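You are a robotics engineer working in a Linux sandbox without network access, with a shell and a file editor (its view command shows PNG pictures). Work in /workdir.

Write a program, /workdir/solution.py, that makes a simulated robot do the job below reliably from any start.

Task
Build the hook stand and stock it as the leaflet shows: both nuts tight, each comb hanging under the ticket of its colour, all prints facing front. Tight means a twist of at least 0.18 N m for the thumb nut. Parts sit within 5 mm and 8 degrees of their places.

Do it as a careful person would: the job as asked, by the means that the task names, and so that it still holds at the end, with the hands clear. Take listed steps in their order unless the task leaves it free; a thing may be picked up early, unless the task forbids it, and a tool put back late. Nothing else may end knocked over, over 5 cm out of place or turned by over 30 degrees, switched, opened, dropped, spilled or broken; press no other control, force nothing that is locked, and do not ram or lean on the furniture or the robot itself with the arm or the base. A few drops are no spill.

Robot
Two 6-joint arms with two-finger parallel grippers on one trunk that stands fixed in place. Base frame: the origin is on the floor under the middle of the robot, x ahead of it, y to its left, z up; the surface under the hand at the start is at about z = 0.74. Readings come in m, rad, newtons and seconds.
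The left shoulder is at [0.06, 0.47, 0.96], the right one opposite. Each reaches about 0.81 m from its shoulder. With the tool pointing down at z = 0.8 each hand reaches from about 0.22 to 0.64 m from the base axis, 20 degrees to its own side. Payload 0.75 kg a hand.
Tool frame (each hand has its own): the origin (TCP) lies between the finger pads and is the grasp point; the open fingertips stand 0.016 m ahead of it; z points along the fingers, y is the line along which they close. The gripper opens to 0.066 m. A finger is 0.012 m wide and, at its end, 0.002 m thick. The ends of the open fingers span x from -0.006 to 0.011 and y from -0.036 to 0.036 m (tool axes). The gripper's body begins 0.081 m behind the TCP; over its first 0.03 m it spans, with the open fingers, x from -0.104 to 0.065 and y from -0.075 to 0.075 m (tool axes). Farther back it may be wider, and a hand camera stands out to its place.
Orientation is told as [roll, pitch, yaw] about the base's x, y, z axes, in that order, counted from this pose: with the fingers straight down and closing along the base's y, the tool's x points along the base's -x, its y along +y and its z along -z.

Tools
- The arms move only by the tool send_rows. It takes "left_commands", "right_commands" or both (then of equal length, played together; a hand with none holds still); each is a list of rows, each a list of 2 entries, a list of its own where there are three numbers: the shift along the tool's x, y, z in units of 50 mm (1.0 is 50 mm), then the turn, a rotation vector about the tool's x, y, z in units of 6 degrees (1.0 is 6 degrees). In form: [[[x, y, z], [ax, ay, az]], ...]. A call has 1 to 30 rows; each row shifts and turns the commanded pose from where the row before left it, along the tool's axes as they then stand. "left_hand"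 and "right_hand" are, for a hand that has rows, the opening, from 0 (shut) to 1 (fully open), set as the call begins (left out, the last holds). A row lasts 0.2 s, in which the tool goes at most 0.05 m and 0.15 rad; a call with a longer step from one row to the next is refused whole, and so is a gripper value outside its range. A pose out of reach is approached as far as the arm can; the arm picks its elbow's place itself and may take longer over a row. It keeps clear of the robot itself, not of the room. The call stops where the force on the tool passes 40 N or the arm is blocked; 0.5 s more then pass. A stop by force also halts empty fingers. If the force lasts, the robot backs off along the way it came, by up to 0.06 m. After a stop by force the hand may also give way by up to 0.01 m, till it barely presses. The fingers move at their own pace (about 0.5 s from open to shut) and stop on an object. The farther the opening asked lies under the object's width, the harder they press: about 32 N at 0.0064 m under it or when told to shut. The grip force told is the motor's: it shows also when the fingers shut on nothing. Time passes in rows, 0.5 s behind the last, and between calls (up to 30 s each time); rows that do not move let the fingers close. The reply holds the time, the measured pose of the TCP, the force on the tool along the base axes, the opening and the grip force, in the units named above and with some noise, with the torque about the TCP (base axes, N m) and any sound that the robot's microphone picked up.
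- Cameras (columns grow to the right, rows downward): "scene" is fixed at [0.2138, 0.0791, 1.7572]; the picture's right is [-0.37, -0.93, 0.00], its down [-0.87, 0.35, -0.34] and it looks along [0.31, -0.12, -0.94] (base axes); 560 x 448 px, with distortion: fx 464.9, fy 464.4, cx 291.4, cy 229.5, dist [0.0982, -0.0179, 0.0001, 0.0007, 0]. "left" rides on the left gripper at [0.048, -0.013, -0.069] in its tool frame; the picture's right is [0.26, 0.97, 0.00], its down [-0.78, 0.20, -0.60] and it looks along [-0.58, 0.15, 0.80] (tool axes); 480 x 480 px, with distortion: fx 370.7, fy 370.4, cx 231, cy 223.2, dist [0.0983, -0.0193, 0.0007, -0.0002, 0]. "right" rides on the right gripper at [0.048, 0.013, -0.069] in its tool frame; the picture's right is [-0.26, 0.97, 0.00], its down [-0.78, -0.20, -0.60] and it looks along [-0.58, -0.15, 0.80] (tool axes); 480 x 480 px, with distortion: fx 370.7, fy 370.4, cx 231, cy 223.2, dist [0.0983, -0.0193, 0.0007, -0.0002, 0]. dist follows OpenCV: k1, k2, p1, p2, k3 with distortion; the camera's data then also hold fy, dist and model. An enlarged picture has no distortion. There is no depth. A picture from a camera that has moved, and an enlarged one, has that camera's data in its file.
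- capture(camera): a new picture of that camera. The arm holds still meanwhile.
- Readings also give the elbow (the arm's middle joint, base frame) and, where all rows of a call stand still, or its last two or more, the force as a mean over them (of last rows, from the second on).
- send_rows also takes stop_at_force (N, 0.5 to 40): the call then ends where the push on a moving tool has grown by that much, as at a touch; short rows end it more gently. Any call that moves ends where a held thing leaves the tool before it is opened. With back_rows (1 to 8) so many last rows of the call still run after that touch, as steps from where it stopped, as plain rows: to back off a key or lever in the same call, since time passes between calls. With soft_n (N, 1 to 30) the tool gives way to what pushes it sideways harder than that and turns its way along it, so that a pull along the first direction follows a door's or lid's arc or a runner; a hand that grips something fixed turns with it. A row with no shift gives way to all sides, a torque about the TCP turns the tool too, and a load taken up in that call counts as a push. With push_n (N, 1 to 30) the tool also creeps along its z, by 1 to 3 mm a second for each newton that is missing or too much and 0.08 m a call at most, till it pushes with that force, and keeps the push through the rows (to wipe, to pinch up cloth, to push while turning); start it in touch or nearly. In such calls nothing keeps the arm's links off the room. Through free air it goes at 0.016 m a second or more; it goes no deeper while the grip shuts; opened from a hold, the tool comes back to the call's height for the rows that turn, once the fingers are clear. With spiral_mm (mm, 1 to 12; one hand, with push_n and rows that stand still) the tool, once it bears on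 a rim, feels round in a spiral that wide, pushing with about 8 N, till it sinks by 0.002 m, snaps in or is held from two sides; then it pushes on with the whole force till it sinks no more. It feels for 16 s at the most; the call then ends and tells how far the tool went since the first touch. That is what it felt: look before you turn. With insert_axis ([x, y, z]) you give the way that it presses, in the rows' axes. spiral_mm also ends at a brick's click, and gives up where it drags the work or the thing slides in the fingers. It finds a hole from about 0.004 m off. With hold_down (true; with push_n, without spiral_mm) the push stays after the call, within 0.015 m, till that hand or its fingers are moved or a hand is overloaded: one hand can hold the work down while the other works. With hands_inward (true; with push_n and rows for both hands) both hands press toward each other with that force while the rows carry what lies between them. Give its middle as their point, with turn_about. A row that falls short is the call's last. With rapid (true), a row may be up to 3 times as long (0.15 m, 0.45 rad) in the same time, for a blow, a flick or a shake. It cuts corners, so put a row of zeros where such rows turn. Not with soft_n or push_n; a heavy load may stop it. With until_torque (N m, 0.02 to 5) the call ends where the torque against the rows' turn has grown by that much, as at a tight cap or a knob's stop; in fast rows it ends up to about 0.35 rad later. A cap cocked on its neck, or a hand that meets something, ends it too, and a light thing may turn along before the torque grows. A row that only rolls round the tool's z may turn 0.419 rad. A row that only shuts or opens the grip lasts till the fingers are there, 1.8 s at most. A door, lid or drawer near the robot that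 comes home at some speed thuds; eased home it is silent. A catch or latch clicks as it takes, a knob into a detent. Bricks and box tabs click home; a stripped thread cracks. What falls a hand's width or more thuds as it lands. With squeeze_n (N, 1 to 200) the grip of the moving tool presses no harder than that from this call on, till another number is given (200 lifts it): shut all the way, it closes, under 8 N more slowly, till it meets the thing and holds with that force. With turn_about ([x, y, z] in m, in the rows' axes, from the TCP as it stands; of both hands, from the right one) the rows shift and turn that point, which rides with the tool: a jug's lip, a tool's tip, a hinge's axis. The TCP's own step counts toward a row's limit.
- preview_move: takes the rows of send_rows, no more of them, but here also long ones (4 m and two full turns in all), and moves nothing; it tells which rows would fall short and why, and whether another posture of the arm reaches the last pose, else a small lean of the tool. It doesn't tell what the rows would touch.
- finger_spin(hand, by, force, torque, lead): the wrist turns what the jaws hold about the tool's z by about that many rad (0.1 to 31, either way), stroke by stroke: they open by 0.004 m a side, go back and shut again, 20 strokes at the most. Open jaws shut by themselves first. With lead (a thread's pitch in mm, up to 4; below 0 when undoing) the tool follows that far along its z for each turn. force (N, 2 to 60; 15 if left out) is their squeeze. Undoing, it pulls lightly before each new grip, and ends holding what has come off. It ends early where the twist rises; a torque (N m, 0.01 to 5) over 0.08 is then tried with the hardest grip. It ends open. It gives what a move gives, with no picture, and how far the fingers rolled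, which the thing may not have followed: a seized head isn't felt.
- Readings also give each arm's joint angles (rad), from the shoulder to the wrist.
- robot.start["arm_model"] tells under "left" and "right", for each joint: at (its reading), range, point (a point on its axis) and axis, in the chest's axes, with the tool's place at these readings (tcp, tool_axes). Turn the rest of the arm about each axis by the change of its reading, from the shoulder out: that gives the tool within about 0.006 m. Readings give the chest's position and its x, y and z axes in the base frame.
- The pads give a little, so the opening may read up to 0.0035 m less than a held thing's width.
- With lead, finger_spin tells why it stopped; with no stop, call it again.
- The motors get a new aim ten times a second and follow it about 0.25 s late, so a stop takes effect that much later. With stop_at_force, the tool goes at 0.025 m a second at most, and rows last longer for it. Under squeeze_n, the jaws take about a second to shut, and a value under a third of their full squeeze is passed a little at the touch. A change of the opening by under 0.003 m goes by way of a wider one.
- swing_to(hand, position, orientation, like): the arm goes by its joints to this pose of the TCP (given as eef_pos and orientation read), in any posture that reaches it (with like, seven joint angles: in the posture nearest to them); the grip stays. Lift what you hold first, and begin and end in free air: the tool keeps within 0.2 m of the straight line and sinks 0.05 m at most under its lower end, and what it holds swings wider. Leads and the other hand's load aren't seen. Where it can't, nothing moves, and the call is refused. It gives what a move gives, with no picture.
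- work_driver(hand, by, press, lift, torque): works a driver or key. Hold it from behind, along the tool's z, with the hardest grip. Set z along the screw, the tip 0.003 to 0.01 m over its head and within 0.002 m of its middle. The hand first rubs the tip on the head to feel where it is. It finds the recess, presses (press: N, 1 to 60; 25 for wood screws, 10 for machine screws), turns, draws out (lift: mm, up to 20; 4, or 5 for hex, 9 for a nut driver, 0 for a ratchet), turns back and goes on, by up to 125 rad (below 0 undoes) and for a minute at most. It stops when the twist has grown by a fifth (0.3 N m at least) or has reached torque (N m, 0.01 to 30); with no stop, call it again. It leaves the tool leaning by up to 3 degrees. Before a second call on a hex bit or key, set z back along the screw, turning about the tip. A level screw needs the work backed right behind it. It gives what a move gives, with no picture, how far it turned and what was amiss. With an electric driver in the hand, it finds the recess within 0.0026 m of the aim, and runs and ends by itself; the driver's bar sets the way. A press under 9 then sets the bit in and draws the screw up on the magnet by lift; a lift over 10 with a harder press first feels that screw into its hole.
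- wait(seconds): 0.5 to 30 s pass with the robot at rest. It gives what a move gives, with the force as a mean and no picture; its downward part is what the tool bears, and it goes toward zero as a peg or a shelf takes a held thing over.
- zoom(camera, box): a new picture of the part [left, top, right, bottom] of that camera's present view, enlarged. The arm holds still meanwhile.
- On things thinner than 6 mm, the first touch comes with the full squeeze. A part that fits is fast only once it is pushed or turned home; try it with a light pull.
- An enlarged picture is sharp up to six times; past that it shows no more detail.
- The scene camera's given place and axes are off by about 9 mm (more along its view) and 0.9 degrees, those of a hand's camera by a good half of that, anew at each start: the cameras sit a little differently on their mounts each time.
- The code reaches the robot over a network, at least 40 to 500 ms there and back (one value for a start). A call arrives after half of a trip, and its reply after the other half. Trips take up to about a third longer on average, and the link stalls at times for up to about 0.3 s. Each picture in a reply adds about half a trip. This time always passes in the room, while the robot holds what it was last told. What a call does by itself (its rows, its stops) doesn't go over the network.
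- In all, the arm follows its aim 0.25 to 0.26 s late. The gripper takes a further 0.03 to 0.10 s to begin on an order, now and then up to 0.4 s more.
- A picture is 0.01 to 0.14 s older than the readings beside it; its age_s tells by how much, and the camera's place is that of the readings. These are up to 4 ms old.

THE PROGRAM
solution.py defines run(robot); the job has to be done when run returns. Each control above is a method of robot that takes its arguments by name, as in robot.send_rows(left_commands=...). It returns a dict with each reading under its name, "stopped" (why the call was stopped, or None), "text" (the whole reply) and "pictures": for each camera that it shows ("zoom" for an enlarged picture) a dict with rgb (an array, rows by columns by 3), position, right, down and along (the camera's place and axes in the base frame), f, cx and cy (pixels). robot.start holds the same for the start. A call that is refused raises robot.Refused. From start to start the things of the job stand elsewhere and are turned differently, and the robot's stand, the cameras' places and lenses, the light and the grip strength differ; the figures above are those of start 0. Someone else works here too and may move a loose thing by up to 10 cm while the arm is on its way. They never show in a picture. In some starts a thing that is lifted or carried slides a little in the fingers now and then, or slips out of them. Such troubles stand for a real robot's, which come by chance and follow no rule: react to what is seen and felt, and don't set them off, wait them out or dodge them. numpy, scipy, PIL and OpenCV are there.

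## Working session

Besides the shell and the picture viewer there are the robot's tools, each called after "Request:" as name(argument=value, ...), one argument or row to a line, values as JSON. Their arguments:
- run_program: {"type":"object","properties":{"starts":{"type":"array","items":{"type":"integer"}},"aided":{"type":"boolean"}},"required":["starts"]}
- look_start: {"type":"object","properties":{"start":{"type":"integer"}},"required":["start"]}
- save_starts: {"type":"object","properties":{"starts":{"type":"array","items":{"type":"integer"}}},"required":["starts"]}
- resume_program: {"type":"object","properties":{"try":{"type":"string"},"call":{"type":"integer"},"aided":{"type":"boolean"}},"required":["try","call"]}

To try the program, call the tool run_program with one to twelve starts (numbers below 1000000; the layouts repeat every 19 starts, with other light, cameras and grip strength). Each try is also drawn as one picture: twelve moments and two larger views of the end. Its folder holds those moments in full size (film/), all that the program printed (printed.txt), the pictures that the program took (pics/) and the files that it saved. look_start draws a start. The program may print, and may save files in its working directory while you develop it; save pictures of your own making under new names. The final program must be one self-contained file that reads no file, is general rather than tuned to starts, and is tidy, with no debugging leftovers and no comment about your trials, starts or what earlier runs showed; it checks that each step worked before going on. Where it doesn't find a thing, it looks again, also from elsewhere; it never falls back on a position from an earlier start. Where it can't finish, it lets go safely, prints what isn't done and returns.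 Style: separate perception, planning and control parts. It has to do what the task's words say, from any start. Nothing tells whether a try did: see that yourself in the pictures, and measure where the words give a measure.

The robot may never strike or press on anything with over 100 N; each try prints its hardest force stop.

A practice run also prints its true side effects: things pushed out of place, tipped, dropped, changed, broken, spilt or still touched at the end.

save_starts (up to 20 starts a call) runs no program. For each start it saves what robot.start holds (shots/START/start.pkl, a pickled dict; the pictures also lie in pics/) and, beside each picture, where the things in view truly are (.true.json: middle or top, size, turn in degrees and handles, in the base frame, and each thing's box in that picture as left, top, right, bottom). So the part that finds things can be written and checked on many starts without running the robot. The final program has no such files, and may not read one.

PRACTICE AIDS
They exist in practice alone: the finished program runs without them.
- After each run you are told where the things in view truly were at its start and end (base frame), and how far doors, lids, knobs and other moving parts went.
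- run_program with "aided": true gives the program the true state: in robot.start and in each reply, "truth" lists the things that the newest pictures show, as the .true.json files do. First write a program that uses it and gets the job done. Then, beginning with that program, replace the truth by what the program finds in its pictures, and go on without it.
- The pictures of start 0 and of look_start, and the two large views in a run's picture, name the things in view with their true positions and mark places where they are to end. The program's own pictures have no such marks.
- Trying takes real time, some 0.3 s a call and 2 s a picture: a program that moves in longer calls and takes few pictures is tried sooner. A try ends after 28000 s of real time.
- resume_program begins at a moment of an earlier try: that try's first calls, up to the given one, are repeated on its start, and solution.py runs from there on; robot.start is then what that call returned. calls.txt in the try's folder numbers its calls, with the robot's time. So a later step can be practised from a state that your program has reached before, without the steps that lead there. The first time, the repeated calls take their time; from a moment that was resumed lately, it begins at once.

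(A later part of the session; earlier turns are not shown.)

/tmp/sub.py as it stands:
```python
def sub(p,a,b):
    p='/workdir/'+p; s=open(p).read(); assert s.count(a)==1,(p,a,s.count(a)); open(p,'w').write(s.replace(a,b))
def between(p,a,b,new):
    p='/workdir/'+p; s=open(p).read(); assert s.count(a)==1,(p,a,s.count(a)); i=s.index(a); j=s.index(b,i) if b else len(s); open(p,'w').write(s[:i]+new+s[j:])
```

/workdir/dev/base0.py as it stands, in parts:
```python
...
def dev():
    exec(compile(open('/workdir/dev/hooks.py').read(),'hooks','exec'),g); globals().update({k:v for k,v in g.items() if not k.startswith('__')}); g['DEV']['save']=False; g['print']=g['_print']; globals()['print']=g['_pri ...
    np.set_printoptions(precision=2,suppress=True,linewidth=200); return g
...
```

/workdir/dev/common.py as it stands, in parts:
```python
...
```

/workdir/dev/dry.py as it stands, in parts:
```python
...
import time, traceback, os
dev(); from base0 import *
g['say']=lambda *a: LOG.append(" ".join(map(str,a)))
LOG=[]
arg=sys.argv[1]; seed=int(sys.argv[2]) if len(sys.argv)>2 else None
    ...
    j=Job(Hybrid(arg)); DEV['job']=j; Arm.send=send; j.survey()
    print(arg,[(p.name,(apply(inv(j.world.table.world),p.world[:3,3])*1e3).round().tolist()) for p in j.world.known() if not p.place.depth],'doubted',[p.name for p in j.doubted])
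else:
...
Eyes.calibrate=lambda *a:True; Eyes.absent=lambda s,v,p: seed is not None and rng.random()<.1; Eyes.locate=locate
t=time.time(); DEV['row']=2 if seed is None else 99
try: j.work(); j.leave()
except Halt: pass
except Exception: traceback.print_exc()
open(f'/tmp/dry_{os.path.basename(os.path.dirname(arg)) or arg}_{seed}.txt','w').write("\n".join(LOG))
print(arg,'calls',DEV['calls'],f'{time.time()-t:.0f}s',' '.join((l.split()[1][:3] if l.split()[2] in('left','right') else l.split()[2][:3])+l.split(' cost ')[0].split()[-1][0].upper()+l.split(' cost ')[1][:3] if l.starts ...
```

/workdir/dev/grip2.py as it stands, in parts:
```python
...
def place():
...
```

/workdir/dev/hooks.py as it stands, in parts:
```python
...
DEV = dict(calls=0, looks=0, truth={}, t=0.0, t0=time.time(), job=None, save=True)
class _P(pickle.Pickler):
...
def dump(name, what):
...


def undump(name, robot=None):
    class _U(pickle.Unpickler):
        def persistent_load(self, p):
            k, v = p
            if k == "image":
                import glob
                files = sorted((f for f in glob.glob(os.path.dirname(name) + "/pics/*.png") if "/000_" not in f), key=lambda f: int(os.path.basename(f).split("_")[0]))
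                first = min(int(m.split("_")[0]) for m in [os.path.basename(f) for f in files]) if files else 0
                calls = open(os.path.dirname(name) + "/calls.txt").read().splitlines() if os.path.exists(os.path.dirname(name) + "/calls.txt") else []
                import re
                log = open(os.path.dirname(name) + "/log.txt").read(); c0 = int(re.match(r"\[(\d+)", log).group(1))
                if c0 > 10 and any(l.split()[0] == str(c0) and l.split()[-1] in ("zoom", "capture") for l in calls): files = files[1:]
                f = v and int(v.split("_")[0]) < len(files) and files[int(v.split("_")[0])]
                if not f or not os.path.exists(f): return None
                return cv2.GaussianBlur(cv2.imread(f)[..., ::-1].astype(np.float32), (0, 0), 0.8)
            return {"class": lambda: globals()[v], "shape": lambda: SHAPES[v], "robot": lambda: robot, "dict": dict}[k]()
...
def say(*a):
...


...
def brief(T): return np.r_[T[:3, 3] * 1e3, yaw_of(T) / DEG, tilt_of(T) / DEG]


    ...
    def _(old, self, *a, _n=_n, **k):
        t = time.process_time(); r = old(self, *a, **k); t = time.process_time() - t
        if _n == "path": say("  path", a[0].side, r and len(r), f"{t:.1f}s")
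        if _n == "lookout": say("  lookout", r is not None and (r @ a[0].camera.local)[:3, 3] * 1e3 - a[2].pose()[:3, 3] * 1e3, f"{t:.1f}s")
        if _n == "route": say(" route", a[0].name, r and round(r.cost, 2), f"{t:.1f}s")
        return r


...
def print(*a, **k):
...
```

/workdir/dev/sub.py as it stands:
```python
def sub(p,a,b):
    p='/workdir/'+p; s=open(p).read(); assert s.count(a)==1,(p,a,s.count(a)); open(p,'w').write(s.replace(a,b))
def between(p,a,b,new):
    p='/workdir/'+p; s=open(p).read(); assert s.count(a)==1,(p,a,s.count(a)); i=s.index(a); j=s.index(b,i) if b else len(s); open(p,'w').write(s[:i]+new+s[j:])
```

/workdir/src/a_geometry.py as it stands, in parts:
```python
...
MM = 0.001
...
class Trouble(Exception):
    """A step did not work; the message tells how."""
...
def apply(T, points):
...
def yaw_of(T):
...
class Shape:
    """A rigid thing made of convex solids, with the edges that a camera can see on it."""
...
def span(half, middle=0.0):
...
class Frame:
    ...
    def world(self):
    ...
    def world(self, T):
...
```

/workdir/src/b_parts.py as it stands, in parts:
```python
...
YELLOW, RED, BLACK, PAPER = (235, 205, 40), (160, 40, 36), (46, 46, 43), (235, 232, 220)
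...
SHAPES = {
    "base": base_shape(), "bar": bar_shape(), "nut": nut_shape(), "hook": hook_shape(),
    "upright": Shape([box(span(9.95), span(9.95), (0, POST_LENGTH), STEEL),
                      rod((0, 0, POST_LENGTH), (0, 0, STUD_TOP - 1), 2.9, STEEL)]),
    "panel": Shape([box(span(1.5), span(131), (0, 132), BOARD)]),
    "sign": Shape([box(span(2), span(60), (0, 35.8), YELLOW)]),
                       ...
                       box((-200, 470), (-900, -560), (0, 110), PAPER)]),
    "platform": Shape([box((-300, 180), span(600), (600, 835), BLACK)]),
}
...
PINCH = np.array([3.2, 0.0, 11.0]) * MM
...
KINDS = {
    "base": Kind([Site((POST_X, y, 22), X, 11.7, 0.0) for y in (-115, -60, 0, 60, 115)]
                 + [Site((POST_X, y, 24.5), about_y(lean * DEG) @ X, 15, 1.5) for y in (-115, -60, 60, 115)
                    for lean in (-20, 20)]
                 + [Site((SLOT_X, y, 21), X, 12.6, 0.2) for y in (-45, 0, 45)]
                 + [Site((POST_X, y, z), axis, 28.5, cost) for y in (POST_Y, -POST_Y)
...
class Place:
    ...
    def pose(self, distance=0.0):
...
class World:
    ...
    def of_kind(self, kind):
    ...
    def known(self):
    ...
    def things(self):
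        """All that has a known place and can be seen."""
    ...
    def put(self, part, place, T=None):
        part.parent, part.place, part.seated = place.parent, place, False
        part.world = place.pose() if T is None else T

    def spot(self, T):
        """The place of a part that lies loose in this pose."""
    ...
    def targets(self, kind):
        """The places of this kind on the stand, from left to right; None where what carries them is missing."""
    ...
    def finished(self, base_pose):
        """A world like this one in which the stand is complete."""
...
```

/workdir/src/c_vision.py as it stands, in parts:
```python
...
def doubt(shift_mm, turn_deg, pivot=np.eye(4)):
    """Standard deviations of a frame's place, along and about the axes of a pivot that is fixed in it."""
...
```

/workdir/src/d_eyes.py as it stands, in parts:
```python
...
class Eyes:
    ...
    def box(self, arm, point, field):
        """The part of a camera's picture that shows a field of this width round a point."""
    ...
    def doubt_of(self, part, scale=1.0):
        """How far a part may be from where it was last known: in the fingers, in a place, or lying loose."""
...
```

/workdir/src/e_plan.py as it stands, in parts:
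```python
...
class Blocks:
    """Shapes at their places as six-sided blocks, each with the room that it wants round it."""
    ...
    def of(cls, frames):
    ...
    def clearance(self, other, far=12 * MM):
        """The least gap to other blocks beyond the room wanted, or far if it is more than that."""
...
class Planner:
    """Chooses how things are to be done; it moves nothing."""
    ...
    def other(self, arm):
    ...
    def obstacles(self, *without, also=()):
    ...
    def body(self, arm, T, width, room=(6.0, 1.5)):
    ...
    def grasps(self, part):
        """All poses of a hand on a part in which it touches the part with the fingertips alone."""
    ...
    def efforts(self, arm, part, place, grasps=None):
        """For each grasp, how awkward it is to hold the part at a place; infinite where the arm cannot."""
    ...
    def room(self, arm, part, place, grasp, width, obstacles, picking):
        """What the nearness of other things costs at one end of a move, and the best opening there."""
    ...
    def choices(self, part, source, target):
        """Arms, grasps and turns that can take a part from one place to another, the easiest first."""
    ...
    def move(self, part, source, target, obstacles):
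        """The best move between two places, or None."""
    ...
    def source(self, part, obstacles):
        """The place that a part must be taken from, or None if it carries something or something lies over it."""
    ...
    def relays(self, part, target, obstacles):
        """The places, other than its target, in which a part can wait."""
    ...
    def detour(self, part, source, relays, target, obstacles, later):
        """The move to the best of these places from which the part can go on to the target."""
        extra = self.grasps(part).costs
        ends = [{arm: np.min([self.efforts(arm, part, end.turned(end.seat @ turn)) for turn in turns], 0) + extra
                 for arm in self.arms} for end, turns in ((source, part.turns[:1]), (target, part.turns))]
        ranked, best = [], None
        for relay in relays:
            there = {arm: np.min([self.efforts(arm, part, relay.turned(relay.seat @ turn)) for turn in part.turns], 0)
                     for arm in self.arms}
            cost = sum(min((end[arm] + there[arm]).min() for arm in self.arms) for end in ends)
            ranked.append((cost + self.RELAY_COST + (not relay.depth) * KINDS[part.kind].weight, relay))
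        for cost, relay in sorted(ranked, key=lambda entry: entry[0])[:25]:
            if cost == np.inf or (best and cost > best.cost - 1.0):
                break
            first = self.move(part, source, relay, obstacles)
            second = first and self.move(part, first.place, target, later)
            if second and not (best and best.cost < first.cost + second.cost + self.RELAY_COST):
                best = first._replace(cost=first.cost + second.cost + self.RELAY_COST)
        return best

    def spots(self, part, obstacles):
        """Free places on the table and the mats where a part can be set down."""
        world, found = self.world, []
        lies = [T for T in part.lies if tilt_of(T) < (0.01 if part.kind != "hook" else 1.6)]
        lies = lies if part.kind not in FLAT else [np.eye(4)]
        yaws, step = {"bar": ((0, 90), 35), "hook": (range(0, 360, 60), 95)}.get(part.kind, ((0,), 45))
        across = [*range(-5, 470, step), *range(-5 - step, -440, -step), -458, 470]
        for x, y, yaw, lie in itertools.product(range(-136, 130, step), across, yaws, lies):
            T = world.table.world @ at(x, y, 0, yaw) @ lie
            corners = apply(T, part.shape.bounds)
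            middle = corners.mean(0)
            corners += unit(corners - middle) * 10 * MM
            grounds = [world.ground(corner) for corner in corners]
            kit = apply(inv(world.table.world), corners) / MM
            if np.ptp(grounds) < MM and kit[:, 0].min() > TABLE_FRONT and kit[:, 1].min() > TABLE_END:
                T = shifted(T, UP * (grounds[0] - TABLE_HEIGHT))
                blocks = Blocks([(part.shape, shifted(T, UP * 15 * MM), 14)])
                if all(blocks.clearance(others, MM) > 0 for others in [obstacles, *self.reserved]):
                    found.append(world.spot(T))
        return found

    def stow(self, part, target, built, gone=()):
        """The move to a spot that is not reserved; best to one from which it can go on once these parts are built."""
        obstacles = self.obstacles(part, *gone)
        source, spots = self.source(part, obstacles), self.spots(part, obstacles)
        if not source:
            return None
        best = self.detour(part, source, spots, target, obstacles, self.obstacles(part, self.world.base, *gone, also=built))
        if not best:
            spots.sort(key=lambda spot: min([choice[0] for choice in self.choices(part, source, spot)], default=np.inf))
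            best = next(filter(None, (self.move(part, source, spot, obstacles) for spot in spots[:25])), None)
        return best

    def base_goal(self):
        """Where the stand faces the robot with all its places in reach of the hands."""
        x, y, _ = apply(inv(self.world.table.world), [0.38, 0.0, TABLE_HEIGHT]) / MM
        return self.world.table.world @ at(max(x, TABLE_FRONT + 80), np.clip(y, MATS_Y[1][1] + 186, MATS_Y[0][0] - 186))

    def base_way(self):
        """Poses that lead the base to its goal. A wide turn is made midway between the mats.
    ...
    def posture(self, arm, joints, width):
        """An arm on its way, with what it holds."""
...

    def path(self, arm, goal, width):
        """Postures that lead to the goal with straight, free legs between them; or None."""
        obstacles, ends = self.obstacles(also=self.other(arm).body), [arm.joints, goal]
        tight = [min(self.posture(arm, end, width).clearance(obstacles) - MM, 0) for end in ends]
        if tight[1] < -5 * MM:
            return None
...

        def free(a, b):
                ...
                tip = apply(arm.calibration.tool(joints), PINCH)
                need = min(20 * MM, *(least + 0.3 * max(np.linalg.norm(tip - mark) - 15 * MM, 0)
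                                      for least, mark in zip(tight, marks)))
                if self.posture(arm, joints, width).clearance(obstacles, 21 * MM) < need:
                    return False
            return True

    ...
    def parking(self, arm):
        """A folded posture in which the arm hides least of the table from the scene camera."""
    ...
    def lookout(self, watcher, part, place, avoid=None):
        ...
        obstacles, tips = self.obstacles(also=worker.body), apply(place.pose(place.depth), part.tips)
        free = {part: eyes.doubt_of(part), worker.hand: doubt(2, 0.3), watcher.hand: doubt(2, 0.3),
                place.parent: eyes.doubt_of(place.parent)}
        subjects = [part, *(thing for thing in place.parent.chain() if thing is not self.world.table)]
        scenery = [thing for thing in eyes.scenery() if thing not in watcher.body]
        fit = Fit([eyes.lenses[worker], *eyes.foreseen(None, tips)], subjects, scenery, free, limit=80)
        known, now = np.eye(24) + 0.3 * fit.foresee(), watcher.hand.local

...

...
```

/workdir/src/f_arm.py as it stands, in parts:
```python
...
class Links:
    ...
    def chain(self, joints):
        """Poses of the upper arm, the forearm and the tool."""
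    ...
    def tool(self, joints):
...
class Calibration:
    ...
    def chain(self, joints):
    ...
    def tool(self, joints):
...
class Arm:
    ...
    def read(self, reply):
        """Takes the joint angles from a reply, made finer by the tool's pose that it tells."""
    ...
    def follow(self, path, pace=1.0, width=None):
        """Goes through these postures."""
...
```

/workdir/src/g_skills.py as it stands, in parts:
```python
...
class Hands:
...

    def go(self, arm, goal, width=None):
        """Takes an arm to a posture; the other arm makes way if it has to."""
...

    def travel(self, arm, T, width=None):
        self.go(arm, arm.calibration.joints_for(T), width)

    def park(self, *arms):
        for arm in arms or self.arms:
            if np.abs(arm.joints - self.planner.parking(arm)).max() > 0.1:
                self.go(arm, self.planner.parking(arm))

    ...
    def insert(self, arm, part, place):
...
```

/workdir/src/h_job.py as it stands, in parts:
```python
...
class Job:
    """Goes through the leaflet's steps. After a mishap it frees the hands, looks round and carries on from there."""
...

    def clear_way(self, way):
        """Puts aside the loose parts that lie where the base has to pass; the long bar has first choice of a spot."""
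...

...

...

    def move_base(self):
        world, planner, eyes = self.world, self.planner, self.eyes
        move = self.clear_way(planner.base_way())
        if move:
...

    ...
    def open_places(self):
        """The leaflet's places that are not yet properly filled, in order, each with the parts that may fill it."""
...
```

```bash
cd /workdir/dev && printf "%s\n" 030_start{20,27,31,23,29,24,37} | timeout 570 xargs -P2 -I{} sh -c 'python3 dry.py {} 2>&1 | tail -n +2 | cut -c1-330'
```

```text
Mishap: there is no free way for the left arm.
Mishap: there is no free way for the left arm.
030_start27 calls 60 67s nutL4.0 nutR5.7 barL7.8 TROUB TROUB
  File "/workdir/dev/dry.py", line 47, in <module>
    try: j.work(); j.leave()
         ~~~~~~^^
  File "src/h_job.py", line 208, in work
    if not self.advance():
           ~~~~~~~~~~~~^^
  File "src/h_job.py", line 187, in advance
    self.fill(*opening)
    ~~~~~~~~~^^^^^^^^^^
  File "src/h_job.py", line 160, in fill
    self.carry(min(moves, key=lambda move: move.cost))
    ~~~~~~~~~~^^^^^^^^^^^^^^^^^^^^^^^^^^^^^^^^^^^^^^^^
  File "src/h_job.py", line 136, in carry
    self.hands.carry(move)
    ~~~~~~~~~~~~~~~~^^^^^^
  File "hooks", line 86, in <lambda>
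  File "hooks", line 124, in _
  File "src/g_skills.py", line 306, in carry
    self.deliver(move)
    ~~~~~~~~~~~~^^^^^^
  File "src/g_skills.py", line 287, in deliver
    self.insert(arm, part, place)
    ~~~~~~~~~~~^^^^^^^^^^^^^^^^^^
  File "hooks", line 86, in <lambda>
  File "hooks", line 148, in _
  File "src/g_skills.py", line 206, in insert
    lookout = self.planner.lookout(watcher, part, place, tried)
  File "hooks", line 86, in <lambda>
  File "hooks", line 160, in _
  File "src/e_plan.py", line 459, in lookout
    place.parent: eyes.doubt_of(place.parent)}
                  ~~~~~~~~~~~~~^^^^^^^^^^^^^^
  File "src/d_eyes.py", line 62, in doubt_of
    spin = np.array([0, 0, 15 * (part.kind == "nut")])
                                 ^^^^^^^^^
AttributeError: 'Frame' object has no attribute 'kind'
030_start20 [('base', [94.0, -15.0, 0.0]), ('bar', [-12.0, 8.0, 0.0]), ('nut', [-89.0, -107.0, 0.0]), ('nut', [-79.0, 29.0, 0.0])] doubted []
030_start20 calls 361 75s nutR5.2 barR4.2 SLIDE uprL3.2 uprR2.1 uprL0.1 panL1.1 barR0.6 nutL1.7 nutR0.5 hooR0.2 hooR0.3 hooR0.4 hooR3.8
Mishap: there is no free way for the right arm.
Mishap: there is no free way for the right arm.
030_start31 calls 114 32s nutL5.0 nutL1.6 barL9.6 SLIDE SLIDE uprL2.7 TROUB TROUB
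  File "/workdir/dev/dry.py", line 47, in <module>
    try: j.work(); j.leave()
         ~~~~~~^^
  File "src/h_job.py", line 208, in work
    if not self.advance():
           ~~~~~~~~~~~~^^
  File "src/h_job.py", line 187, in advance
    self.fill(*opening)
    ~~~~~~~~~^^^^^^^^^^
  File "src/h_job.py", line 160, in fill
    self.carry(min(moves, key=lambda move: move.cost))
    ~~~~~~~~~~^^^^^^^^^^^^^^^^^^^^^^^^^^^^^^^^^^^^^^^^
  File "src/h_job.py", line 136, in carry
    self.hands.carry(move)
    ~~~~~~~~~~~~~~~~^^^^^^
  File "hooks", line 86, in <lambda>
  File "hooks", line 124, in _
  File "src/g_skills.py", line 306, in carry
    self.deliver(move)
    ~~~~~~~~~~~~^^^^^^
  File "src/g_skills.py", line 287, in deliver
    self.insert(arm, part, place)
    ~~~~~~~~~~~^^^^^^^^^^^^^^^^^^
  File "hooks", line 86, in <lambda>
  File "hooks", line 148, in _
  File "src/g_skills.py", line 206, in insert
    lookout = self.planner.lookout(watcher, part, place, tried)
  File "hooks", line 86, in <lambda>
  File "hooks", line 160, in _
  File "src/e_plan.py", line 459, in lookout
    place.parent: eyes.doubt_of(place.parent)}
                  ~~~~~~~~~~~~~^^^^^^^^^^^^^^
  File "src/d_eyes.py", line 62, in doubt_of
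    spin = np.array([0, 0, 15 * (part.kind == "nut")])
                                 ^^^^^^^^^
AttributeError: 'Frame' object has no attribute 'kind'
030_start23 [('base', [164.0, -9.0, -0.0]), ('bar', [20.0, -3.0, 0.0]), ('nut', [-109.0, 3.0, 0.0]), ('nut', [-65.0, -68.0, 0.0])] doubted []
030_start23 calls 355 109s nutL5.3 nutR4.0 barL1.4 SLIDE uprL1.7 uprL0.0 panL0.2 barL1.9 nutL0.5 nutR0.5 hooR0.3 hooR0.6 hooR3.6
Mishap: no hook can be brought to its place.
Mishap: no hook can be brought to its place.
030_start29 calls 387 105s nutL4.0 nutR5.6 barL7.4 SLIDE SLIDE SLIDE SLIDE uprL0.8 uprL0.0 panL0.0 barL1.9 nutL0.5 nutR2.0 hooR0.6 hooR2.1 TROUB TROUB
  File "/workdir/dev/dry.py", line 47, in <module>
    try: j.work(); j.leave()
         ~~~~~~^^
  File "src/h_job.py", line 208, in work
    if not self.advance():
           ~~~~~~~~~~~~^^
  File "src/h_job.py", line 187, in advance
    self.fill(*opening)
    ~~~~~~~~~^^^^^^^^^^
  File "src/h_job.py", line 160, in fill
    self.carry(min(moves, key=lambda move: move.cost))
    ~~~~~~~~~~^^^^^^^^^^^^^^^^^^^^^^^^^^^^^^^^^^^^^^^^
  File "src/h_job.py", line 136, in carry
    self.hands.carry(move)
    ~~~~~~~~~~~~~~~~^^^^^^
  File "hooks", line 86, in <lambda>
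  File "hooks", line 124, in _
  File "src/g_skills.py", line 306, in carry
    self.deliver(move)
    ~~~~~~~~~~~~^^^^^^
  File "src/g_skills.py", line 287, in deliver
    self.insert(arm, part, place)
    ~~~~~~~~~~~^^^^^^^^^^^^^^^^^^
  File "hooks", line 86, in <lambda>
  File "hooks", line 148, in _
  File "src/g_skills.py", line 206, in insert
    lookout = self.planner.lookout(watcher, part, place, tried)
  File "hooks", line 86, in <lambda>
  File "hooks", line 160, in _
  File "src/e_plan.py", line 459, in lookout
    place.parent: eyes.doubt_of(place.parent)}
                  ~~~~~~~~~~~~~^^^^^^^^^^^^^^
  File "src/d_eyes.py", line 62, in doubt_of
    spin = np.array([0, 0, 15 * (part.kind == "nut")])
                                 ^^^^^^^^^
AttributeError: 'Frame' object has no attribute 'kind'
030_start24 [('base', [87.0, -9.0, -0.0]), ('bar', [-128.0, -134.0, 0.0]), ('nut', [-65.0, -145.0, 0.0]), ('nut', [-76.0, -17.0, 0.0])] doubted []
030_start24 calls 340 53s nutR6.7 nutL4.2 barR4.9 SLIDE uprL3.0 uprL0.1 panL0.2 barR1.5 nutL0.5 nutR2.4 hooR0.3 hooR0.5 hooR3.5
The stand is built and stocked.
030_start37 calls 635 122s nutR4.1 nutL4.0 barL4.4 SLIDE uprL1.6 uprL0.1 panL0.1 barL0.9 nutL0.5 nutR0.5 hooR4.1 hooL2.5 hooR1.1 hooR0.6 hooR0.3 comR0.9 comR0.5 comR0.6 comR0.4 ticL0.8 ticL0.4 ticL0.1 ticL0.0 sigL0.6
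```

```bash
cd /workdir && python3 - <<'EOF'
import sys; sys.path.insert(0, "/workdir/dev")
from sub import *
sub("dev/dry.py", "except Exception: traceback.print_exc()", "except Exception as e: print('FAILED',repr(e),[f'{f.name}:{f.lineno}' for f in traceback.extract_tb(e.__traceback__) if f.name not in ('_','<lambda>')][-4:])")
sub("dev/dry.py", "t=time.time(); DEV", '''NAME=os.path.basename(arg).split('.')[0].replace('dry_','').split('@')[0]; os.makedirs('/tmp/dry',exist_ok=True)
adv=Job.advance; K=[0]
def advance(self):
    if not arg.endswith('.pkl') or arg.endswith('@0.pkl'):
        for a in self.arms: a.robot=None
        self.eyes.robot=None; dump(f'/tmp/dry/{NAME}@{K[0]}.pkl',self); LOG.append(f'STEP {K[0]}'); K[0]+=1
    return adv(self)
Job.advance=advance
t=time.time(); DEV''')
sub("dev/dry.py", '''open(f'/tmp/dry_{os.path.basename(os.path.dirname(arg)) or arg}_{seed}.txt','w')''', '''open(f'/tmp/dry/{NAME}_{seed}.txt','w')''')
sub("dev/dry.py", "print(arg,'calls',DEV['calls'],", "print(NAME,'steps',K[0],'calls',DEV['calls'],")
sub("dev/dry.py", "    print(arg,[(p.name", "    0 and print(arg,[(p.name")
sub("src/e_plan.py", '''        free = {part: eyes.doubt_of(part), worker.hand: doubt(2, 0.3), watcher.hand: doubt(2, 0.3),
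                place.parent: eyes.doubt_of(place.parent)}
        subjects = [part, *(thing for thing in place.parent.chain() if thing is not self.world.table)]
''', '''        carriers = place.parent.chain()[:-1]
        free = {part: eyes.doubt_of(part), worker.hand: doubt(2, 0.3), watcher.hand: doubt(2, 0.3)}
        free.update({carrier: eyes.doubt_of(carrier) for carrier in carriers[:1]})
        subjects = [part, *(carriers or self.world.mats)]
''')
sub("src/e_plan.py", "known, now = np.eye(24) + 0.3", "known, now = fit.normal + 0.3")
sub("dev/hooks.py", '''    def persistent_load(self, p):
            k, v = p
            if k == "image":''', '''    def persistent_load(self, p):
            k, v = p
            if k == "image" and name.startswith("/tmp/dry"): return None
            if k == "image":''')
EOF
cd dev;  printf "%s\n" 030_start{27,31,29,23} | timeout 570 xargs -P2 -I{} sh -c 'python3 dry.py {} 2>&1 | cut -c1-330'
```

```text
Mishap: there is no free way for the right arm.
Mishap: there is no free way for the right arm.
030_start31 steps 9 calls 114 33s nutL5.0 nutL1.6 barL9.6 SLIDE SLIDE uprL2.7 TROUB TROUB
Mishap: there is no free way for the left arm.
Mishap: there is no free way for the left arm.
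030_start27 steps 6 calls 60 58s nutL4.0 nutR5.7 barL7.8 TROUB TROUB
Mishap: no hook can be brought to its place.
Mishap: no hook can be brought to its place.
030_start29 steps 20 calls 395 128s nutL4.0 nutR5.6 barL7.4 SLIDE SLIDE SLIDE SLIDE uprL0.8 uprL0.0 panL0.0 barL1.9 nutL0.5 nutR2.0 hooR0.6 hooR2.1 TROUB TROUB
Mishap: no hook can be brought to its place.
Mishap: no hook can be brought to its place.
030_start23 steps 19 calls 393 169s nutL5.3 nutR4.0 barL1.4 SLIDE uprL1.7 uprL0.0 panL0.2 barL1.9 nutL0.5 nutR0.5 hooR0.3 hooR0.6 hooR3.6 hooR1.1 TROUB TROUB
```

```bash
cd /workdir/dev; grep -h "CARRY\|SLIDE\|TROUB\|path .* None" /tmp/dry/030_start{27,31}_None.txt | cut -c1-230; grep -h "CARRY hook" /tmp/dry/030_start{29,23}_None.txt | cut -c1-230
```

```text
CARRY nut left cost 4.05 width 28 open [45.5 45.5] from [327.55 120.72 740.02 134.75   0.01] to [370.75 306.51 746.    90.65   0.  ] depth 0 z [ -0.   0. -10.] [  0.   0. -10.] xz -0.0 strain 0.00 0.00
CARRY nut right cost 5.73 width 28 open [45.5 45.5] from [349.87  54.92 740.02  99.49   0.01] to [ 468.38 -370.43  740.      0.65    0.  ] depth 0 z [ 3.37  0.57 -9.4 ] [ 0.04 -3.42 -9.4 ] xz 0.3 strain 0.58 0.00
CARRY bar left cost 7.81 width 20 open [37.8 37.8] from [395.76  86.48 740.06  -0.63   0.03] to [ 279.34  430.49  740.   -179.35    0.  ] depth 0 z [  0.    -0.01 -10.  ] [  0.   0. -10.] xz 0.0 strain 0.00 0.67
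  path left None 3.2s
  path left None 3.6s
TROUBLE Trouble('there is no free way for the left arm') ['carry:306', 'deliver:282', 'travel:28', 'go:23']
  path left None 3.0s
  path left None 3.0s
TROUBLE Trouble('there is no free way for the left arm') ['advance:178', 'deliver:282', 'travel:28', 'go:23']
CARRY nut left cost 5.00 width 28 open [37.5 37.5] from [492.31  -3.54 740.01 174.45   0.01] to [414.33 281.29 746.     0.19   0.  ] depth 0 z [-0.48 -4.98 -8.66] [-0.02  5.   -8.66] xz 0.5 strain 0.96 0.00
CARRY nut left cost 1.69 width 28 open [37.5 37.5] from [389.75 140.   740.01  12.05   0.01] to [414.19 326.29 746.   -89.81   0.  ] depth 0 z [ 0.36 -1.7  -9.85] [-1.74 -0.01 -9.85] xz 0.2 strain 0.00 0.00
CARRY bar left cost 9.69 width 20 open [37.8 37.8] from [444.59  56.12 740.03   0.68   0.14] to [ 323.93  405.99  740.   -179.81    0.  ] depth 0 z [ -0.02  -0.   -10.  ] [ -0.   0. -10.] xz -0.0 strain 0.58 0.41
SLIDE [611.07  61.13 740.    -0.89   0.  ] to [553.27  55.04 740.    -0.62   0.  ] [('left', [-61.0, 0.0, 21.0], [0.0, -0.5, -0.9])]
SLIDE [553.27  55.04 740.    -0.62   0.  ] to [379.88  36.77 740.     0.19   0.  ] [('left', [43.0, 150.0, 32.0], [0.0, -0.3, -0.9]), ('right', [43.0, -150.0, 40.0], [0.8, 0.0, -0.6])]
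CARRY upright left cost 2.70 width 20 open [38. 38.] from [645.25 307.04 746.     0.19   0.  ] to [ 423.17 -113.09  754.    -89.81    0.  ] depth 30 z [ 6.43  0.02 -7.66] [ 0.02 -6.43 -7.66] xz 0.6 strain 0.45 0.67
  path right None 0.2s
TROUBLE Trouble('there is no free way for the right arm') ['deliver:287', 'insert:208', 'travel:28', 'go:23']
  path right None 0.2s
TROUBLE Trouble('there is no free way for the right arm') ['deliver:287', 'insert:208', 'travel:28', 'go:23']
CARRY hook right cost 0.68 width 27 open [44.8 44.8] from [ 407.05 -280.92  786.1    -0.26    0.  ] to [422.72 -18.39 909.   179.74   0.  ] depth 12 z [-0.02 -5.   -8.66] [ 0.02  5.   -8.66] xz -0.5 strain 0.00 0.00
CARRY hook right cost 2.18 width 27 open [44.8 44.8] from [ 407.29 -228.92  786.1    -0.26    0.  ] to [423.03  49.61 909.   179.74   0.  ] depth 12 z [-0.02 -5.   -8.66] [ 0.02  5.   -8.66] xz -0.5 strain 0.00 0.48
CARRY hook right cost 0.34 width 27 open [44.8 44.8] from [ 368.51 -347.35  786.1     0.41    0.  ] to [ 423.41  -84.34  909.   -179.59    0.  ] depth 12 z [ 0.01 -1.74 -9.85] [-0.01  1.74 -9.85] xz 0.2 strain 0.00 0.00
CARRY hook right cost 0.63 width 27 open [44.8 44.8] from [ 368.13 -295.35  786.1     0.41    0.  ] to [ 422.92  -16.35  909.   -179.59    0.  ] depth 12 z [ 0.04 -5.   -8.66] [-0.04  5.   -8.66] xz 0.5 strain 0.00 0.00
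CARRY hook right cost 3.65 width 27 open [44.8 44.8] from [ 367.76 -243.35  786.1     0.41    0.  ] to [ 368.51 -347.35  786.1     0.41    0.  ] depth 27 z [  0.   0. -10.] [  0.   0. -10.] xz 0.0 strain 0.00 0.00
CARRY hook right cost 1.14 width 27 open [44.8 44.8] from [ 368.51 -347.35  786.1     0.41    0.  ] to [ 422.43   51.65  909.   -179.59    0.  ] depth 12 z [ 0.05 -6.43 -7.66] [-0.05  6.43 -7.66] xz -0.6 strain 0.00 0.14
```

```bash
cd /workdir && python3 - <<'EOF'
import sys; sys.path.insert(0, "/workdir/dev")
from sub import *
sub("src/b_parts.py", '''        part.parent, part.place, part.seated = place.parent, place, False
        part.world = place.pose() if T is None else T
''', '''        """Notes a part's place. On the stand, its axes are those of its equal turns that face the front."""
        part.parent, part.place, part.seated = place.parent, place, False
        part.world = place.pose() if T is None else T
        if place.parent is not self.table:
            part.local = min((part.local @ turn for turn in part.turns), key=lambda local: abs(yaw_of(local)))
''')
EOF
cd dev; cat > t_path.py <<'EOF'
from base0 import *
dev(); from base0 import *
src=open('/workdir/dev/dry.py').read()
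sys.argv=[0,sys.argv[1]]
P=Planner.path
def path(self,arm,goal,width):
    r=P(self,arm,goal,width)
    if r is None:
        w=self.world; things=[t for t in w.things() if t is not arm.held]+w.bounds+self.other(arm).body
        for name,q in (('start',arm.joints),('goal',goal),('park',self.parking(arm))):
            B=self.posture(arm,q,width)
            print(name,q,apply(arm.calibration.tool(q),PINCH)*1e3,[(t.name,round(c*1e3)) for t in things if (c:=B.clearance(Blocks.of([t]),.021))<.02])
        raise SystemExit
    return r
Planner.path=path
exec(src.replace('dev(); from base0 import *',''))
EOF
python3 t_path.py /tmp/dry/030_start27@4.pkl; python3 t_path.py /tmp/dry/030_start31@7.pkl
```

```text
start [-0.85  0.76  1.35 -0.    1.03 -2.41] [395.76  86.48 772.06] [('table', 16)]
goal [-0.19  0.11  2.58  0.    0.46  1.37] [279.34 430.49 772.  ] [('table', 16), ('left mat', 12), ('panel', 7), ('platform', 17)]
park [ 0.5  -0.6   1.95  0.    1.6   0.  ] [ 243.65  570.49 1099.59] []
start [ 1.14  0.57  1.93 -1.38  0.78 -0.89] [ 388.7  -113.2   809.43] [('upright', 20), ('platform', 17)]
goal [0.36 0.76 0.91 0.63 1.37 2.65] [ 554.48 -150.28  940.13] []
park [-0.1  -0.6   1.95  0.    1.6   0.  ] [ 268.38 -490.91 1099.23] []
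```

```bash
cd /workdir && python3 - <<'EOF'
import sys; sys.path.insert(0, "/workdir/dev")
from sub import *
between("src/g_skills.py", "    def go(self, arm, goal, width=None):", "    def travel(self", '''    def go(self, arm, goal, width=None, first=True):
        """Takes an arm to a posture. The other arm makes way if it has to; a tight way is the last resort."""
        planner, widest, other = self.planner, max(arm.width, width or 0), self.planner.other(arm)
        idle = first and not other.held and not other.opening and not self.parked(other)
        crowded = idle and planner.posture(arm, goal, widest).clearance(Blocks.of(other.body), 30 * MM) < 25 * MM
        path = None if crowded else planner.path(arm, goal, widest, 20 * MM)
        if path is None and idle:
            self.go(other, planner.parking(other), first=False)
            path = planner.path(arm, goal, widest, 20 * MM)
        path = path or planner.path(arm, goal, widest, 8 * MM) or planner.path(arm, goal, widest, 0.0)
        if path is None:
            raise Trouble(f"there is no free way for the {arm.side} arm")
        for joints in path:
            arm.follow([joints], 0.7 if arm.held else 1.0, width)

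''')
sub("src/g_skills.py", '''    def park(self, *arms):
        for arm in arms or self.arms:
            if np.abs(arm.joints - self.planner.parking(arm)).max() > 0.1:
''', '''    def parked(self, arm):
        return np.abs(arm.joints - self.planner.parking(arm)).max() < 0.1

    def park(self, *arms):
        for arm in arms or self.arms:
            if not self.parked(arm):
''')
sub("src/e_plan.py", '''    def path(self, arm, goal, width):
        """Postures that lead to the goal with straight, free legs between them; or None."""''', '''    def path(self, arm, goal, width, margin):
        """Postures that lead to the goal by straight legs, which away from the ends keep a margin; or None."""''')
sub("src/e_plan.py", "need = min(20 * MM, *(least", "need = min(margin, *(least")
sub("src/e_plan.py", ".clearance(obstacles, 21 * MM) < need", ".clearance(obstacles, margin + MM) < need")
sub("dev/hooks.py", '''say("  path", a[0].side, r and len(r), f"{t:.1f}s")''', '''say("  path", a[0].side, r and len(r), a[3], f"{t:.1f}s")''')
EOF
cd dev;  printf "%s\n" 030_start{27,31,29,23} | timeout 570 xargs -P2 -I{} sh -c 'python3 dry.py {} 2>&1 | cut -c1-330'
```

```text
Mishap: no nut can be brought to its place.
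Mishap: no nut can be brought to its place.
030_start31 steps 15 calls 256 42s nutL5.0 nutL1.6 barL9.6 SLIDE SLIDE uprL2.7 uprL0.1 panL0.1 barL2.2 nutL0.7 TROUB TROUB
The stand is built and stocked.
030_start27 steps 29 calls 653 186s nutL4.0 nutR5.7 barL7.8 SLIDE SLIDE uprL1.0 uprL0.1 panL0.0 barL2.2 nutL0.5 nutR1.2 hooR4.3 hooL2.3 hooR2.4 hooR1.1 hooR0.6 comR2.0 comR0.8 comR1.2 comR0.4 ticL0.5 ticL0.2 ticL0.0 ticL0.0 sigL0.6
The stand is built and stocked.
030_start29 steps 32 calls 729 242s nutL4.0 nutR5.6 barL7.4 SLIDE SLIDE SLIDE SLIDE uprL0.8 uprL0.0 panL0.0 barL1.9 nutL0.5 nutR2.0 hooR4.2 hooL2.6 hooR4.2 hooL2.6 hooR1.6 hooR0.6 comR2.7 comR0.9 comR0.9 comR0.4 ticL0.4 ticL0.1 ticL0.0 ticL0.0 sigL0.6
The stand is built and stocked.
030_start23 steps 28 calls 641 203s nutL5.3 nutR4.0 barL1.4 SLIDE uprL1.7 uprL0.0 panL0.2 barL1.9 nutL0.5 nutR0.5 hooR4.2 hooL2.6 hooR1.0 hooR0.6 hooR0.3 comR0.8 comR0.5 comR0.4 comR0.4 ticL0.8 ticL0.4 ticL0.1 ticL0.0 sigL0.6
```

```bash
cd /workdir/dev; cat > t_relay.py <<'EOF'
from base0 import *
dev(); from base0 import *
j=undump(sys.argv[1],None); DEV['job']=j; w=j.world; P=j.planner
kind,place,parts=next(j.open_places()); part=list(parts)[0]; obst=P.obstacles(part); src=P.source(part,obst)
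print(kind,brief(part.world),brief(place.pose()),brief(w.base.world))
for r in P.relays(part,place,obst):
    c1=P.choices(part,src,r); c2=P.choices(part,r,place)
    if c1 and c2:
        m1=P.move(part,src,r,obst); m2=P.move(part,r,place,obst)
        print(brief(r.pose())[:4],round(c1[0][0],1),round(c2[0][0],1),m1 and round(m1.cost,1),m2 and round(m2.cost,1), m1 and (m:=P.move(part,m1.place,place,obst)) and round(m.cost,1))
EOF
python3 t_relay.py /tmp/dry/030_start31@13.pkl | head -50
```

```text
nut [414.33 281.29 746.     0.19   0.  ] [ 423.17 -113.09  909.      0.19    0.  ] [379.88  36.77 740.     0.19   0.  ]
[370.21  11.14 754.     0.19] 0.0 1.2 None None None
[370.36 -33.86 754.     0.19] 0.1 0.2 None None None
[370.5  -78.86 754.     0.19] 0.4 0.2 None None None
```

```bash
cd /workdir && python3 - <<'EOF'
import sys; sys.path.insert(0, "/workdir/dev")
from sub import *
sub("src/e_plan.py", '''            ranked.append((cost + self.RELAY_COST + (not relay.depth) * KINDS[part.kind].weight, relay))
''', '''            if not relay.depth and cost < np.inf:
                above = Blocks([(SHAPES["head room"], pose(relay.pose()[:3, 3]), 0)])
                cost += KINDS[part.kind].weight + 0.9 * any(above.clearance(near, MM) < 0 for near in (obstacles, later))
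            ranked.append((cost + self.RELAY_COST, relay))
''')
sub("src/b_parts.py", '''    "platform": Shape(''', '''    "head room": Shape([box(span(72), span(72), (80, 200), BLACK)]),
    "platform": Shape(''')
sub("src/e_plan.py", '''        for x, y, yaw, lie in itertools.product(range(-136, 130, step), across, yaws, lies):''', '''        along = [*range(-136, 130, step), *(-125, -114) * (part.kind == "nut")]
        for x, y, yaw, lie in itertools.product(along, across, yaws, lies):''')
EOF
cd dev; python3 t_relay.py /tmp/dry/030_start31@13.pkl | head -50; python3 dry.py /tmp/dry/030_start31@13.pkl
```

```text
nut [414.33 281.29 746.     0.19   0.  ] [ 423.17 -113.09  909.      0.19    0.  ] [379.88  36.77 740.     0.19   0.  ]
[370.21  11.14 754.     0.19] 0.0 1.2 None None None
[370.36 -33.86 754.     0.19] 0.1 0.2 None None None
[370.5  -78.86 754.     0.19] 0.4 0.2 None None None
[336.51 -78.97 754.     0.19] 0.3 0.2 None None None
[347.51 -78.93 754.     0.19] 0.3 0.2 None None None
Mishap: no nut can be brought to its place.
030_start31 steps 0 calls 1 3s TROUB
```

```bash
cd /workdir/dev; cat >> t_relay.py <<'EOF'
def why(arm,T,width,room=(6,1.5)):
    B=Blocks(P.body(arm,T,width,room)); return [(t.name,round(c*1e3)) for t in w.things()+w.bounds if t is not part and (c:=B.clearance(Blocks.of([t])))<.002]
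r=[r for r in P.relays(part,place,obst) if P.choices(part,src,r) and P.choices(part,r,place)][int(sys.argv[2])]; G=P.grasps(part)
for s,t in ((src,r),(r,place)):
  for c,arm,i,pl in P.choices(part,s,t)[:150:12]:
    H=pl.pose()@G.poses[i]; H0=s.pose()@G.poses[i]
    print(arm.side,round(c,1),H0[:3,2].round(1),H0[:3,0].round(1),why(arm,H0,.04),'|',H[:3,2].round(1),H[:3,0].round(1),why(arm,H,.04))
EOF
python3 t_relay.py /tmp/dry/030_start31@13.pkl 3 | tail -n +7 | cut -c1-170
```

```text
left 0.3 [ 0.  -0.5 -0.9] [-0.   0.9 -0.5] [('left mat', -8), ('green ticket', -6), ('sign', -6)] | [ 0.  -0.5 -0.9] [-0.   0.9 -0.5] [('base', 1)]
left 0.5 [ 0.  -0.3 -0.9] [-0.   0.9 -0.3] [('left mat', -7), ('green ticket', -3), ('sign', -6)] | [ 0.  -0.3 -0.9] [-0.   0.9 -0.3] []
left 1.6 [ 0.  -0.2 -1. ] [-0.   1.  -0.2] [('left mat', 0), ('upright', -11), ('bar', -12), ('nut', -7), ('green ticket', -2), ('sign', -6)] | [ 0.1 -0.1 -1. ] [-0.7  0.
left 2.1 [ 0.  -0.5 -0.9] [-0.   0.9 -0.5] [('left mat', -8), ('green ticket', -6), ('sign', -6)] | [ 0.5  0.  -0.9] [-0.9 -0.  -0.5] [('base', 1)]
left 2.5 [ 0.  -0.3 -0.9] [-0.   0.9 -0.3] [('left mat', -7), ('green ticket', -3), ('sign', -6)] | [ 0.3  0.  -0.9] [-0.9 -0.  -0.3] []
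right 0.2 [-0.  0. -1.] [ 0. -1. -0.] [('upright', -2)] | [ 0.  0. -1.] [ 0. -1. -0.] []
```

```bash
cd /workdir/dev; cat > t_stow.py <<'EOF'
from base0 import *
dev(); from base0 import *
j=undump(sys.argv[1],None); DEV['job']=j; w=j.world; P=j.planner
D=Planner.detour
def why(part,arm,T,width,room=(6,1.5)):
    B=Blocks(P.body(arm,T,width,room)); return [(t.name,round(c*1e3)) for t in w.things()+w.bounds if t is not part and (c:=B.clearance(Blocks.of([t])))<.002]
def detour(self,part,src,relays,target,obst,later):
    r=D(self,part,src,relays,target,obst,later); print(part.name,brief(part.world)[:4],'->',brief(target.pose())[:3],len(relays),r and (r.cost,brief(r.place.pose())[:4]))
    if not r and part.kind==sys.argv[2]:
        G=P.grasps(part)
        for arm in j.arms:
            e=P.efforts(arm,part,src)
            for i in np.argsort(e)[:8]:
                if e[i]<np.inf: H=src.pose()@G.poses[i]; print(arm.side,round(e[i],1),H[:3,2].round(1),H[:3,0].round(1),np.round(P.room(arm,part,src,G.poses[i],G.widths[i],obst,True),2),why(part,arm,H,G.widths[i]+.01))
        raise SystemExit
    return r
Planner.detour=detour
j.clear_way(P.base_way())
EOF
python3 t_stow.py /tmp/dry/030_start31@2.pkl nut | cut -c1-170
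```

```text
bar [444.59  56.12 740.03   0.68] -> [422.68  36.91 889.  ] 10 (np.float64(9.691520772955709), array([ 323.93,  405.99,  740.  , -179.81]))
nut [492.31  -3.54 740.01 174.45] -> [ 423.17 -113.09  909.  ] 23 None
left 2.0 [-0.1 -0.6 -0.8] [-0.1 -0.8  0.6] [1.42 0.04] [('bar', 1)]
left 2.0 [-0.1 -0.6 -0.8] [ 0.1  0.8 -0.6] [1.61 0.04] [('table', 1), ('bar', 1)]
left 2.2 [-0.1 -0.8 -0.6] [ 0.1  0.6 -0.8] [inf  0.] [('table', 0), ('base', 0), ('bar', 1)]
left 2.2 [-0.1 -0.8 -0.6] [-0.1 -0.6  0.8] [inf  0.] [('table', -15), ('base', 0), ('bar', 1)]
left 2.4 [-0.  -0.5 -0.9] [-0.1 -0.9  0.5] [1.23 0.04] []
left 2.4 [-0.  -0.5 -0.9] [ 0.1  0.9 -0.5] [1.44 0.04] [('table', 1)]
left 2.9 [-0.1 -0.9 -0.5] [ 0.   0.5 -0.9] [inf  0.] [('table', -12), ('base', -4), ('bar', -3)]
left 2.9 [-0.1 -0.9 -0.5] [-0.  -0.5  0.9] [inf  0.] [('table', -40), ('base', -4), ('bar', -3)]
right 0.9 [ 0.1  0.6 -0.8] [-0.1 -0.8 -0.6] [inf  0.] [('table', 1), ('bar', -7)]
right 0.9 [ 0.1  0.6 -0.8] [0.1 0.8 0.6] [inf  0.] [('right mat', -20), ('bar', -7), ('hook', -21)]
right 1.1 [ 0.1  0.8 -0.6] [0.1 0.6 0.8] [inf  0.] [('table', -15), ('right mat', -25), ('bar', -8), ('hook', -22)]
right 1.1 [ 0.1  0.8 -0.6] [-0.1 -0.6 -0.8] [inf  0.] [('table', 0), ('bar', -9)]
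right 1.2 [ 0.   0.5 -0.9] [-0.1 -0.9 -0.5] [inf  0.] [('table', 1), ('bar', -7)]
right 1.2 [ 0.   0.5 -0.9] [0.1 0.9 0.5] [inf  0.] [('right mat', 0), ('bar', -7), ('hook', -3)]
right 1.6 [ 0.1  0.9 -0.5] [0.  0.5 0.9] [inf  0.] [('table', -40), ('right mat', -36), ('bar', -9), ('hook', -10)]
right 1.6 [ 0.1  0.9 -0.5] [-0.  -0.5 -0.9] [inf  0.] [('table', -12), ('bar', -9), ('hook', -2)]
```

```bash
cd /workdir && python3 - <<'EOF'
import sys; sys.path.insert(0, "/workdir/dev")
from sub import *
between("src/h_job.py", "    def clear_way(self, way):", "    def move_base(self):", '''    def move_base(self):''')
sub("src/h_job.py", "    def move_base(self):    def move_base(self):", "    def move_base(self):")
sub("src/h_job.py", "        move = self.clear_way(planner.base_way())", "        move = planner.clearing(planner.base_way())")
between("src/e_plan.py", "    def stow(self, part, target, built, gone=()):", "    def base_goal(self):", '''    def stow(self, part, stand, gone=()):
        """The move to a spot that is not reserved, or None; with a stand, to one from which it can go on to that."""
        world, obstacles = self.world, self.obstacles(part, *gone)
        source = self.source(part, obstacles)
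        spots = self.spots(part, obstacles) if source else []
        if stand and source:
            built = [done for done in stand.parts if world.STEPS.index(done.kind) < world.STEPS.index(part.kind)]
            further_left = sum(other.world[1, 3] > part.world[1, 3] for other in world.of_kind(part.kind))
            return self.detour(part, source, spots, stand.targets(part.kind)[further_left], obstacles,
                               self.obstacles(part, world.base, *gone, also=built))
        spots.sort(key=lambda spot: min([choice[0] for choice in self.choices(part, source, spot)], default=np.inf))
        moves = [move for spot in spots[:25] if (move := self.move(part, source, spot, obstacles))]
        return min(moves, key=lambda move: move.cost, default=None)

    def clearing(self, way):
        """The next move that puts a loose part out of the base's way, if any; the long bar has first choice of a spot."""
        world = self.world
        swept, stand = Blocks([(world.base.shape, T, 10) for T in way]), world.finished(way[-1])
        loose = [part for part in world.known() if part is not world.base and not part.place.depth]
        bars, small = ([part for part in loose if (part.kind == "bar") == long] for long in (True, False))

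        def in_the_way(part):
            return any(Blocks.of([part]).clearance(zone, MM) <= 0 for zone in self.reserved)

        self.reserved = [swept]
        foreseen = [self.stow(bar, stand, small) or self.stow(bar, None, small) for bar in bars if in_the_way(bar)]
        kept, stuck = [Blocks([(move.part.shape, move.place.pose(), 20)]) for move in foreseen if move], []
        for onward, part in itertools.product((stand, None), small + bars):
            self.reserved = [swept] + kept * (part in small)
            if in_the_way(part):
                if move := self.stow(part, onward):
                    return move
                stuck.append(part)
        self.reserved = [swept]
        for part in filter(in_the_way, stuck):
            raise Trouble(f"the {part.name} cannot be put out of the base's way")
        self.reserved = []
        return None

''')
EOF
cd dev;  printf "%s\n" 030_start{31,20,24} 029_start16| timeout 570 xargs -P2 -I{} sh -c 'python3 dry.py {} 2>&1 | cut -c1-330'
```

```text
The stand is built and stocked.
030_start20 steps 28 calls 664 108s nutR5.2 barR4.2 SLIDE uprL3.2 uprR2.1 uprL0.1 panL1.1 barR0.6 nutL1.7 nutR0.5 hooR0.8 hooR0.4 hooR0.3 hooR0.2 comR0.6 comR0.4 comR0.3 comR0.3 ticL3.1 ticR0.4 ticL1.7 ticL0.6 ticL0.3 sigL1.5
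The stand is built and stocked.
030_start31 steps 29 calls 654 154s nutL4.4 barL9.6 nutR6.6 SLIDE SLIDE uprL2.7 uprL0.1 panL0.1 barL2.2 nutL0.5 nutR0.7 hooR4.1 hooL2.5 hooR1.4 hooR0.6 hooR0.4 comR2.7 comR0.6 comR2.2 comR0.4 ticL0.6 ticL0.2 ticL0.1 ticL0.0 sigL0.6
Mishap: no nut can be brought to its place.
Mishap: no nut can be brought to its place.
029_start16 steps 16 calls 277 69s nutL5.5 barR4.3 nutR1.6 SLIDE SLIDE uprL3.3 uprR2.1 uprL0.4 panL1.3 barR0.7 nutL1.6 TROUB TROUB
The stand is built and stocked.
030_start24 steps 27 calls 618 111s nutR6.7 nutL4.2 barR4.9 SLIDE uprL3.0 uprL0.1 panL0.2 barR1.5 nutL0.5 nutR2.4 hooR2.8 hooR0.9 hooR0.5 hooR0.3 comR0.7 comR0.5 comR0.7 comR0.3 ticL1.2 ticL0.5 ticL0.2 ticL0.0 sigL0.6
```

```bash
cd /workdir/dev; grep -h "CARRY" /tmp/dry/029_start16_None.txt | cut -c1-200 | head -3; python3 t_stow.py /tmp/dry/029_start16@4.pkl nut 2>&1 | cut -c1-170 | head -14; python3 t_relay.py /tmp/dry/029_start16@14.pkl 0 2>&1 | cut -c1-170 | head -20
```

```text
CARRY nut left cost 5.55 width 28 open [45.5 45.5] from [ 352.28  -24.3   740.01 -175.22    0.01] to [319.06 366.31 740.    -0.67   0.  ] depth 0 z [ 0.14 -1.73 -9.85] [ 0.02  1.74 -9.85] xz 0.2 strai
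CARRY bar right cost 4.32 width 20 open [37.8 37.8] from [443.88 -77.51 740.01 177.49   0.  ] to [ 472.56 -538.54  740.    -90.67    0.  ] depth 0 z [ 0.08  1.73 -9.85] [-1.74  0.02 -9.85] xz 0.2 stra
CARRY nut right cost 1.67 width 28 open [45.5 45.5] from [ 319.53 -187.53  740.01  178.43    0.01] to [ 480.21 -310.61  746.    -90.67    0.  ] depth 0 z [-0.05 -1.74 -9.85] [ 1.74 -0.02 -9.85] xz -0.
Traceback (most recent call last):
  File "/workdir/dev/t_stow.py", line 18, in <module>
    j.clear_way(P.base_way())
    ^^^^^^^^^^^
AttributeError: 'Job' object has no attribute 'clear_way'
nut [ 480.21 -310.61  746.    -90.67    0.  ] [ 420.3  -215.61  909.     -0.67    0.  ] [379.24 -65.12 740.    -0.67   0.  ]
[ 297.57 -536.51  740.     -0.67] 0.0 0.8 None 1.3 None
[ 346.79 -174.05  754.     -0.67] 0.0 0.0 None None None
[ 342.57 -537.03  740.     -0.67] 0.0 0.2 None 0.8 None
[ 387.57 -537.55  740.     -0.67] 0.0 0.0 None 0.5 None
[ 432.57 -538.07  740.     -0.67] 0.0 0.0 None 0.5 None
[482.83 -85.63 740.    -0.67] 0.2 1.3 None None None
[ 482.3  -130.62  740.     -0.67] 0.0 0.2 None None None
[ 481.78 -175.62  740.     -0.67] 0.0 0.0 None None None
[ 481.26 -220.62  740.     -0.67] 0.0 0.0 None None None
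[ 480.21 -310.61  746.     -0.67] 0.0 0.0 None None None
[ 479.69 -355.61  746.     -0.67] 0.0 0.0 None None None
[ 479.17 -400.61  746.     -0.67] 0.0 0.0 None None None
[ 477.56 -538.6   740.     -0.67] 0.0 0.0 None 0.5 None
[ 527.3  -131.15  740.     -0.67] 0.2 1.7 None 2.2 None
[ 526.78 -176.14  740.     -0.67] 0.0 0.5 None 1.0 None
[ 526.25 -221.14  740.     -0.67] 0.0 0.1 None 0.6 None
[ 522.56 -539.12  740.     -0.67] 0.0 0.0 None None None
[ 308.57 -536.63  740.     -0.67] 0.0 0.6 None 1.1 None
[ 319.57 -536.76  740.     -0.67] 0.0 0.5 None 1.0 None
```

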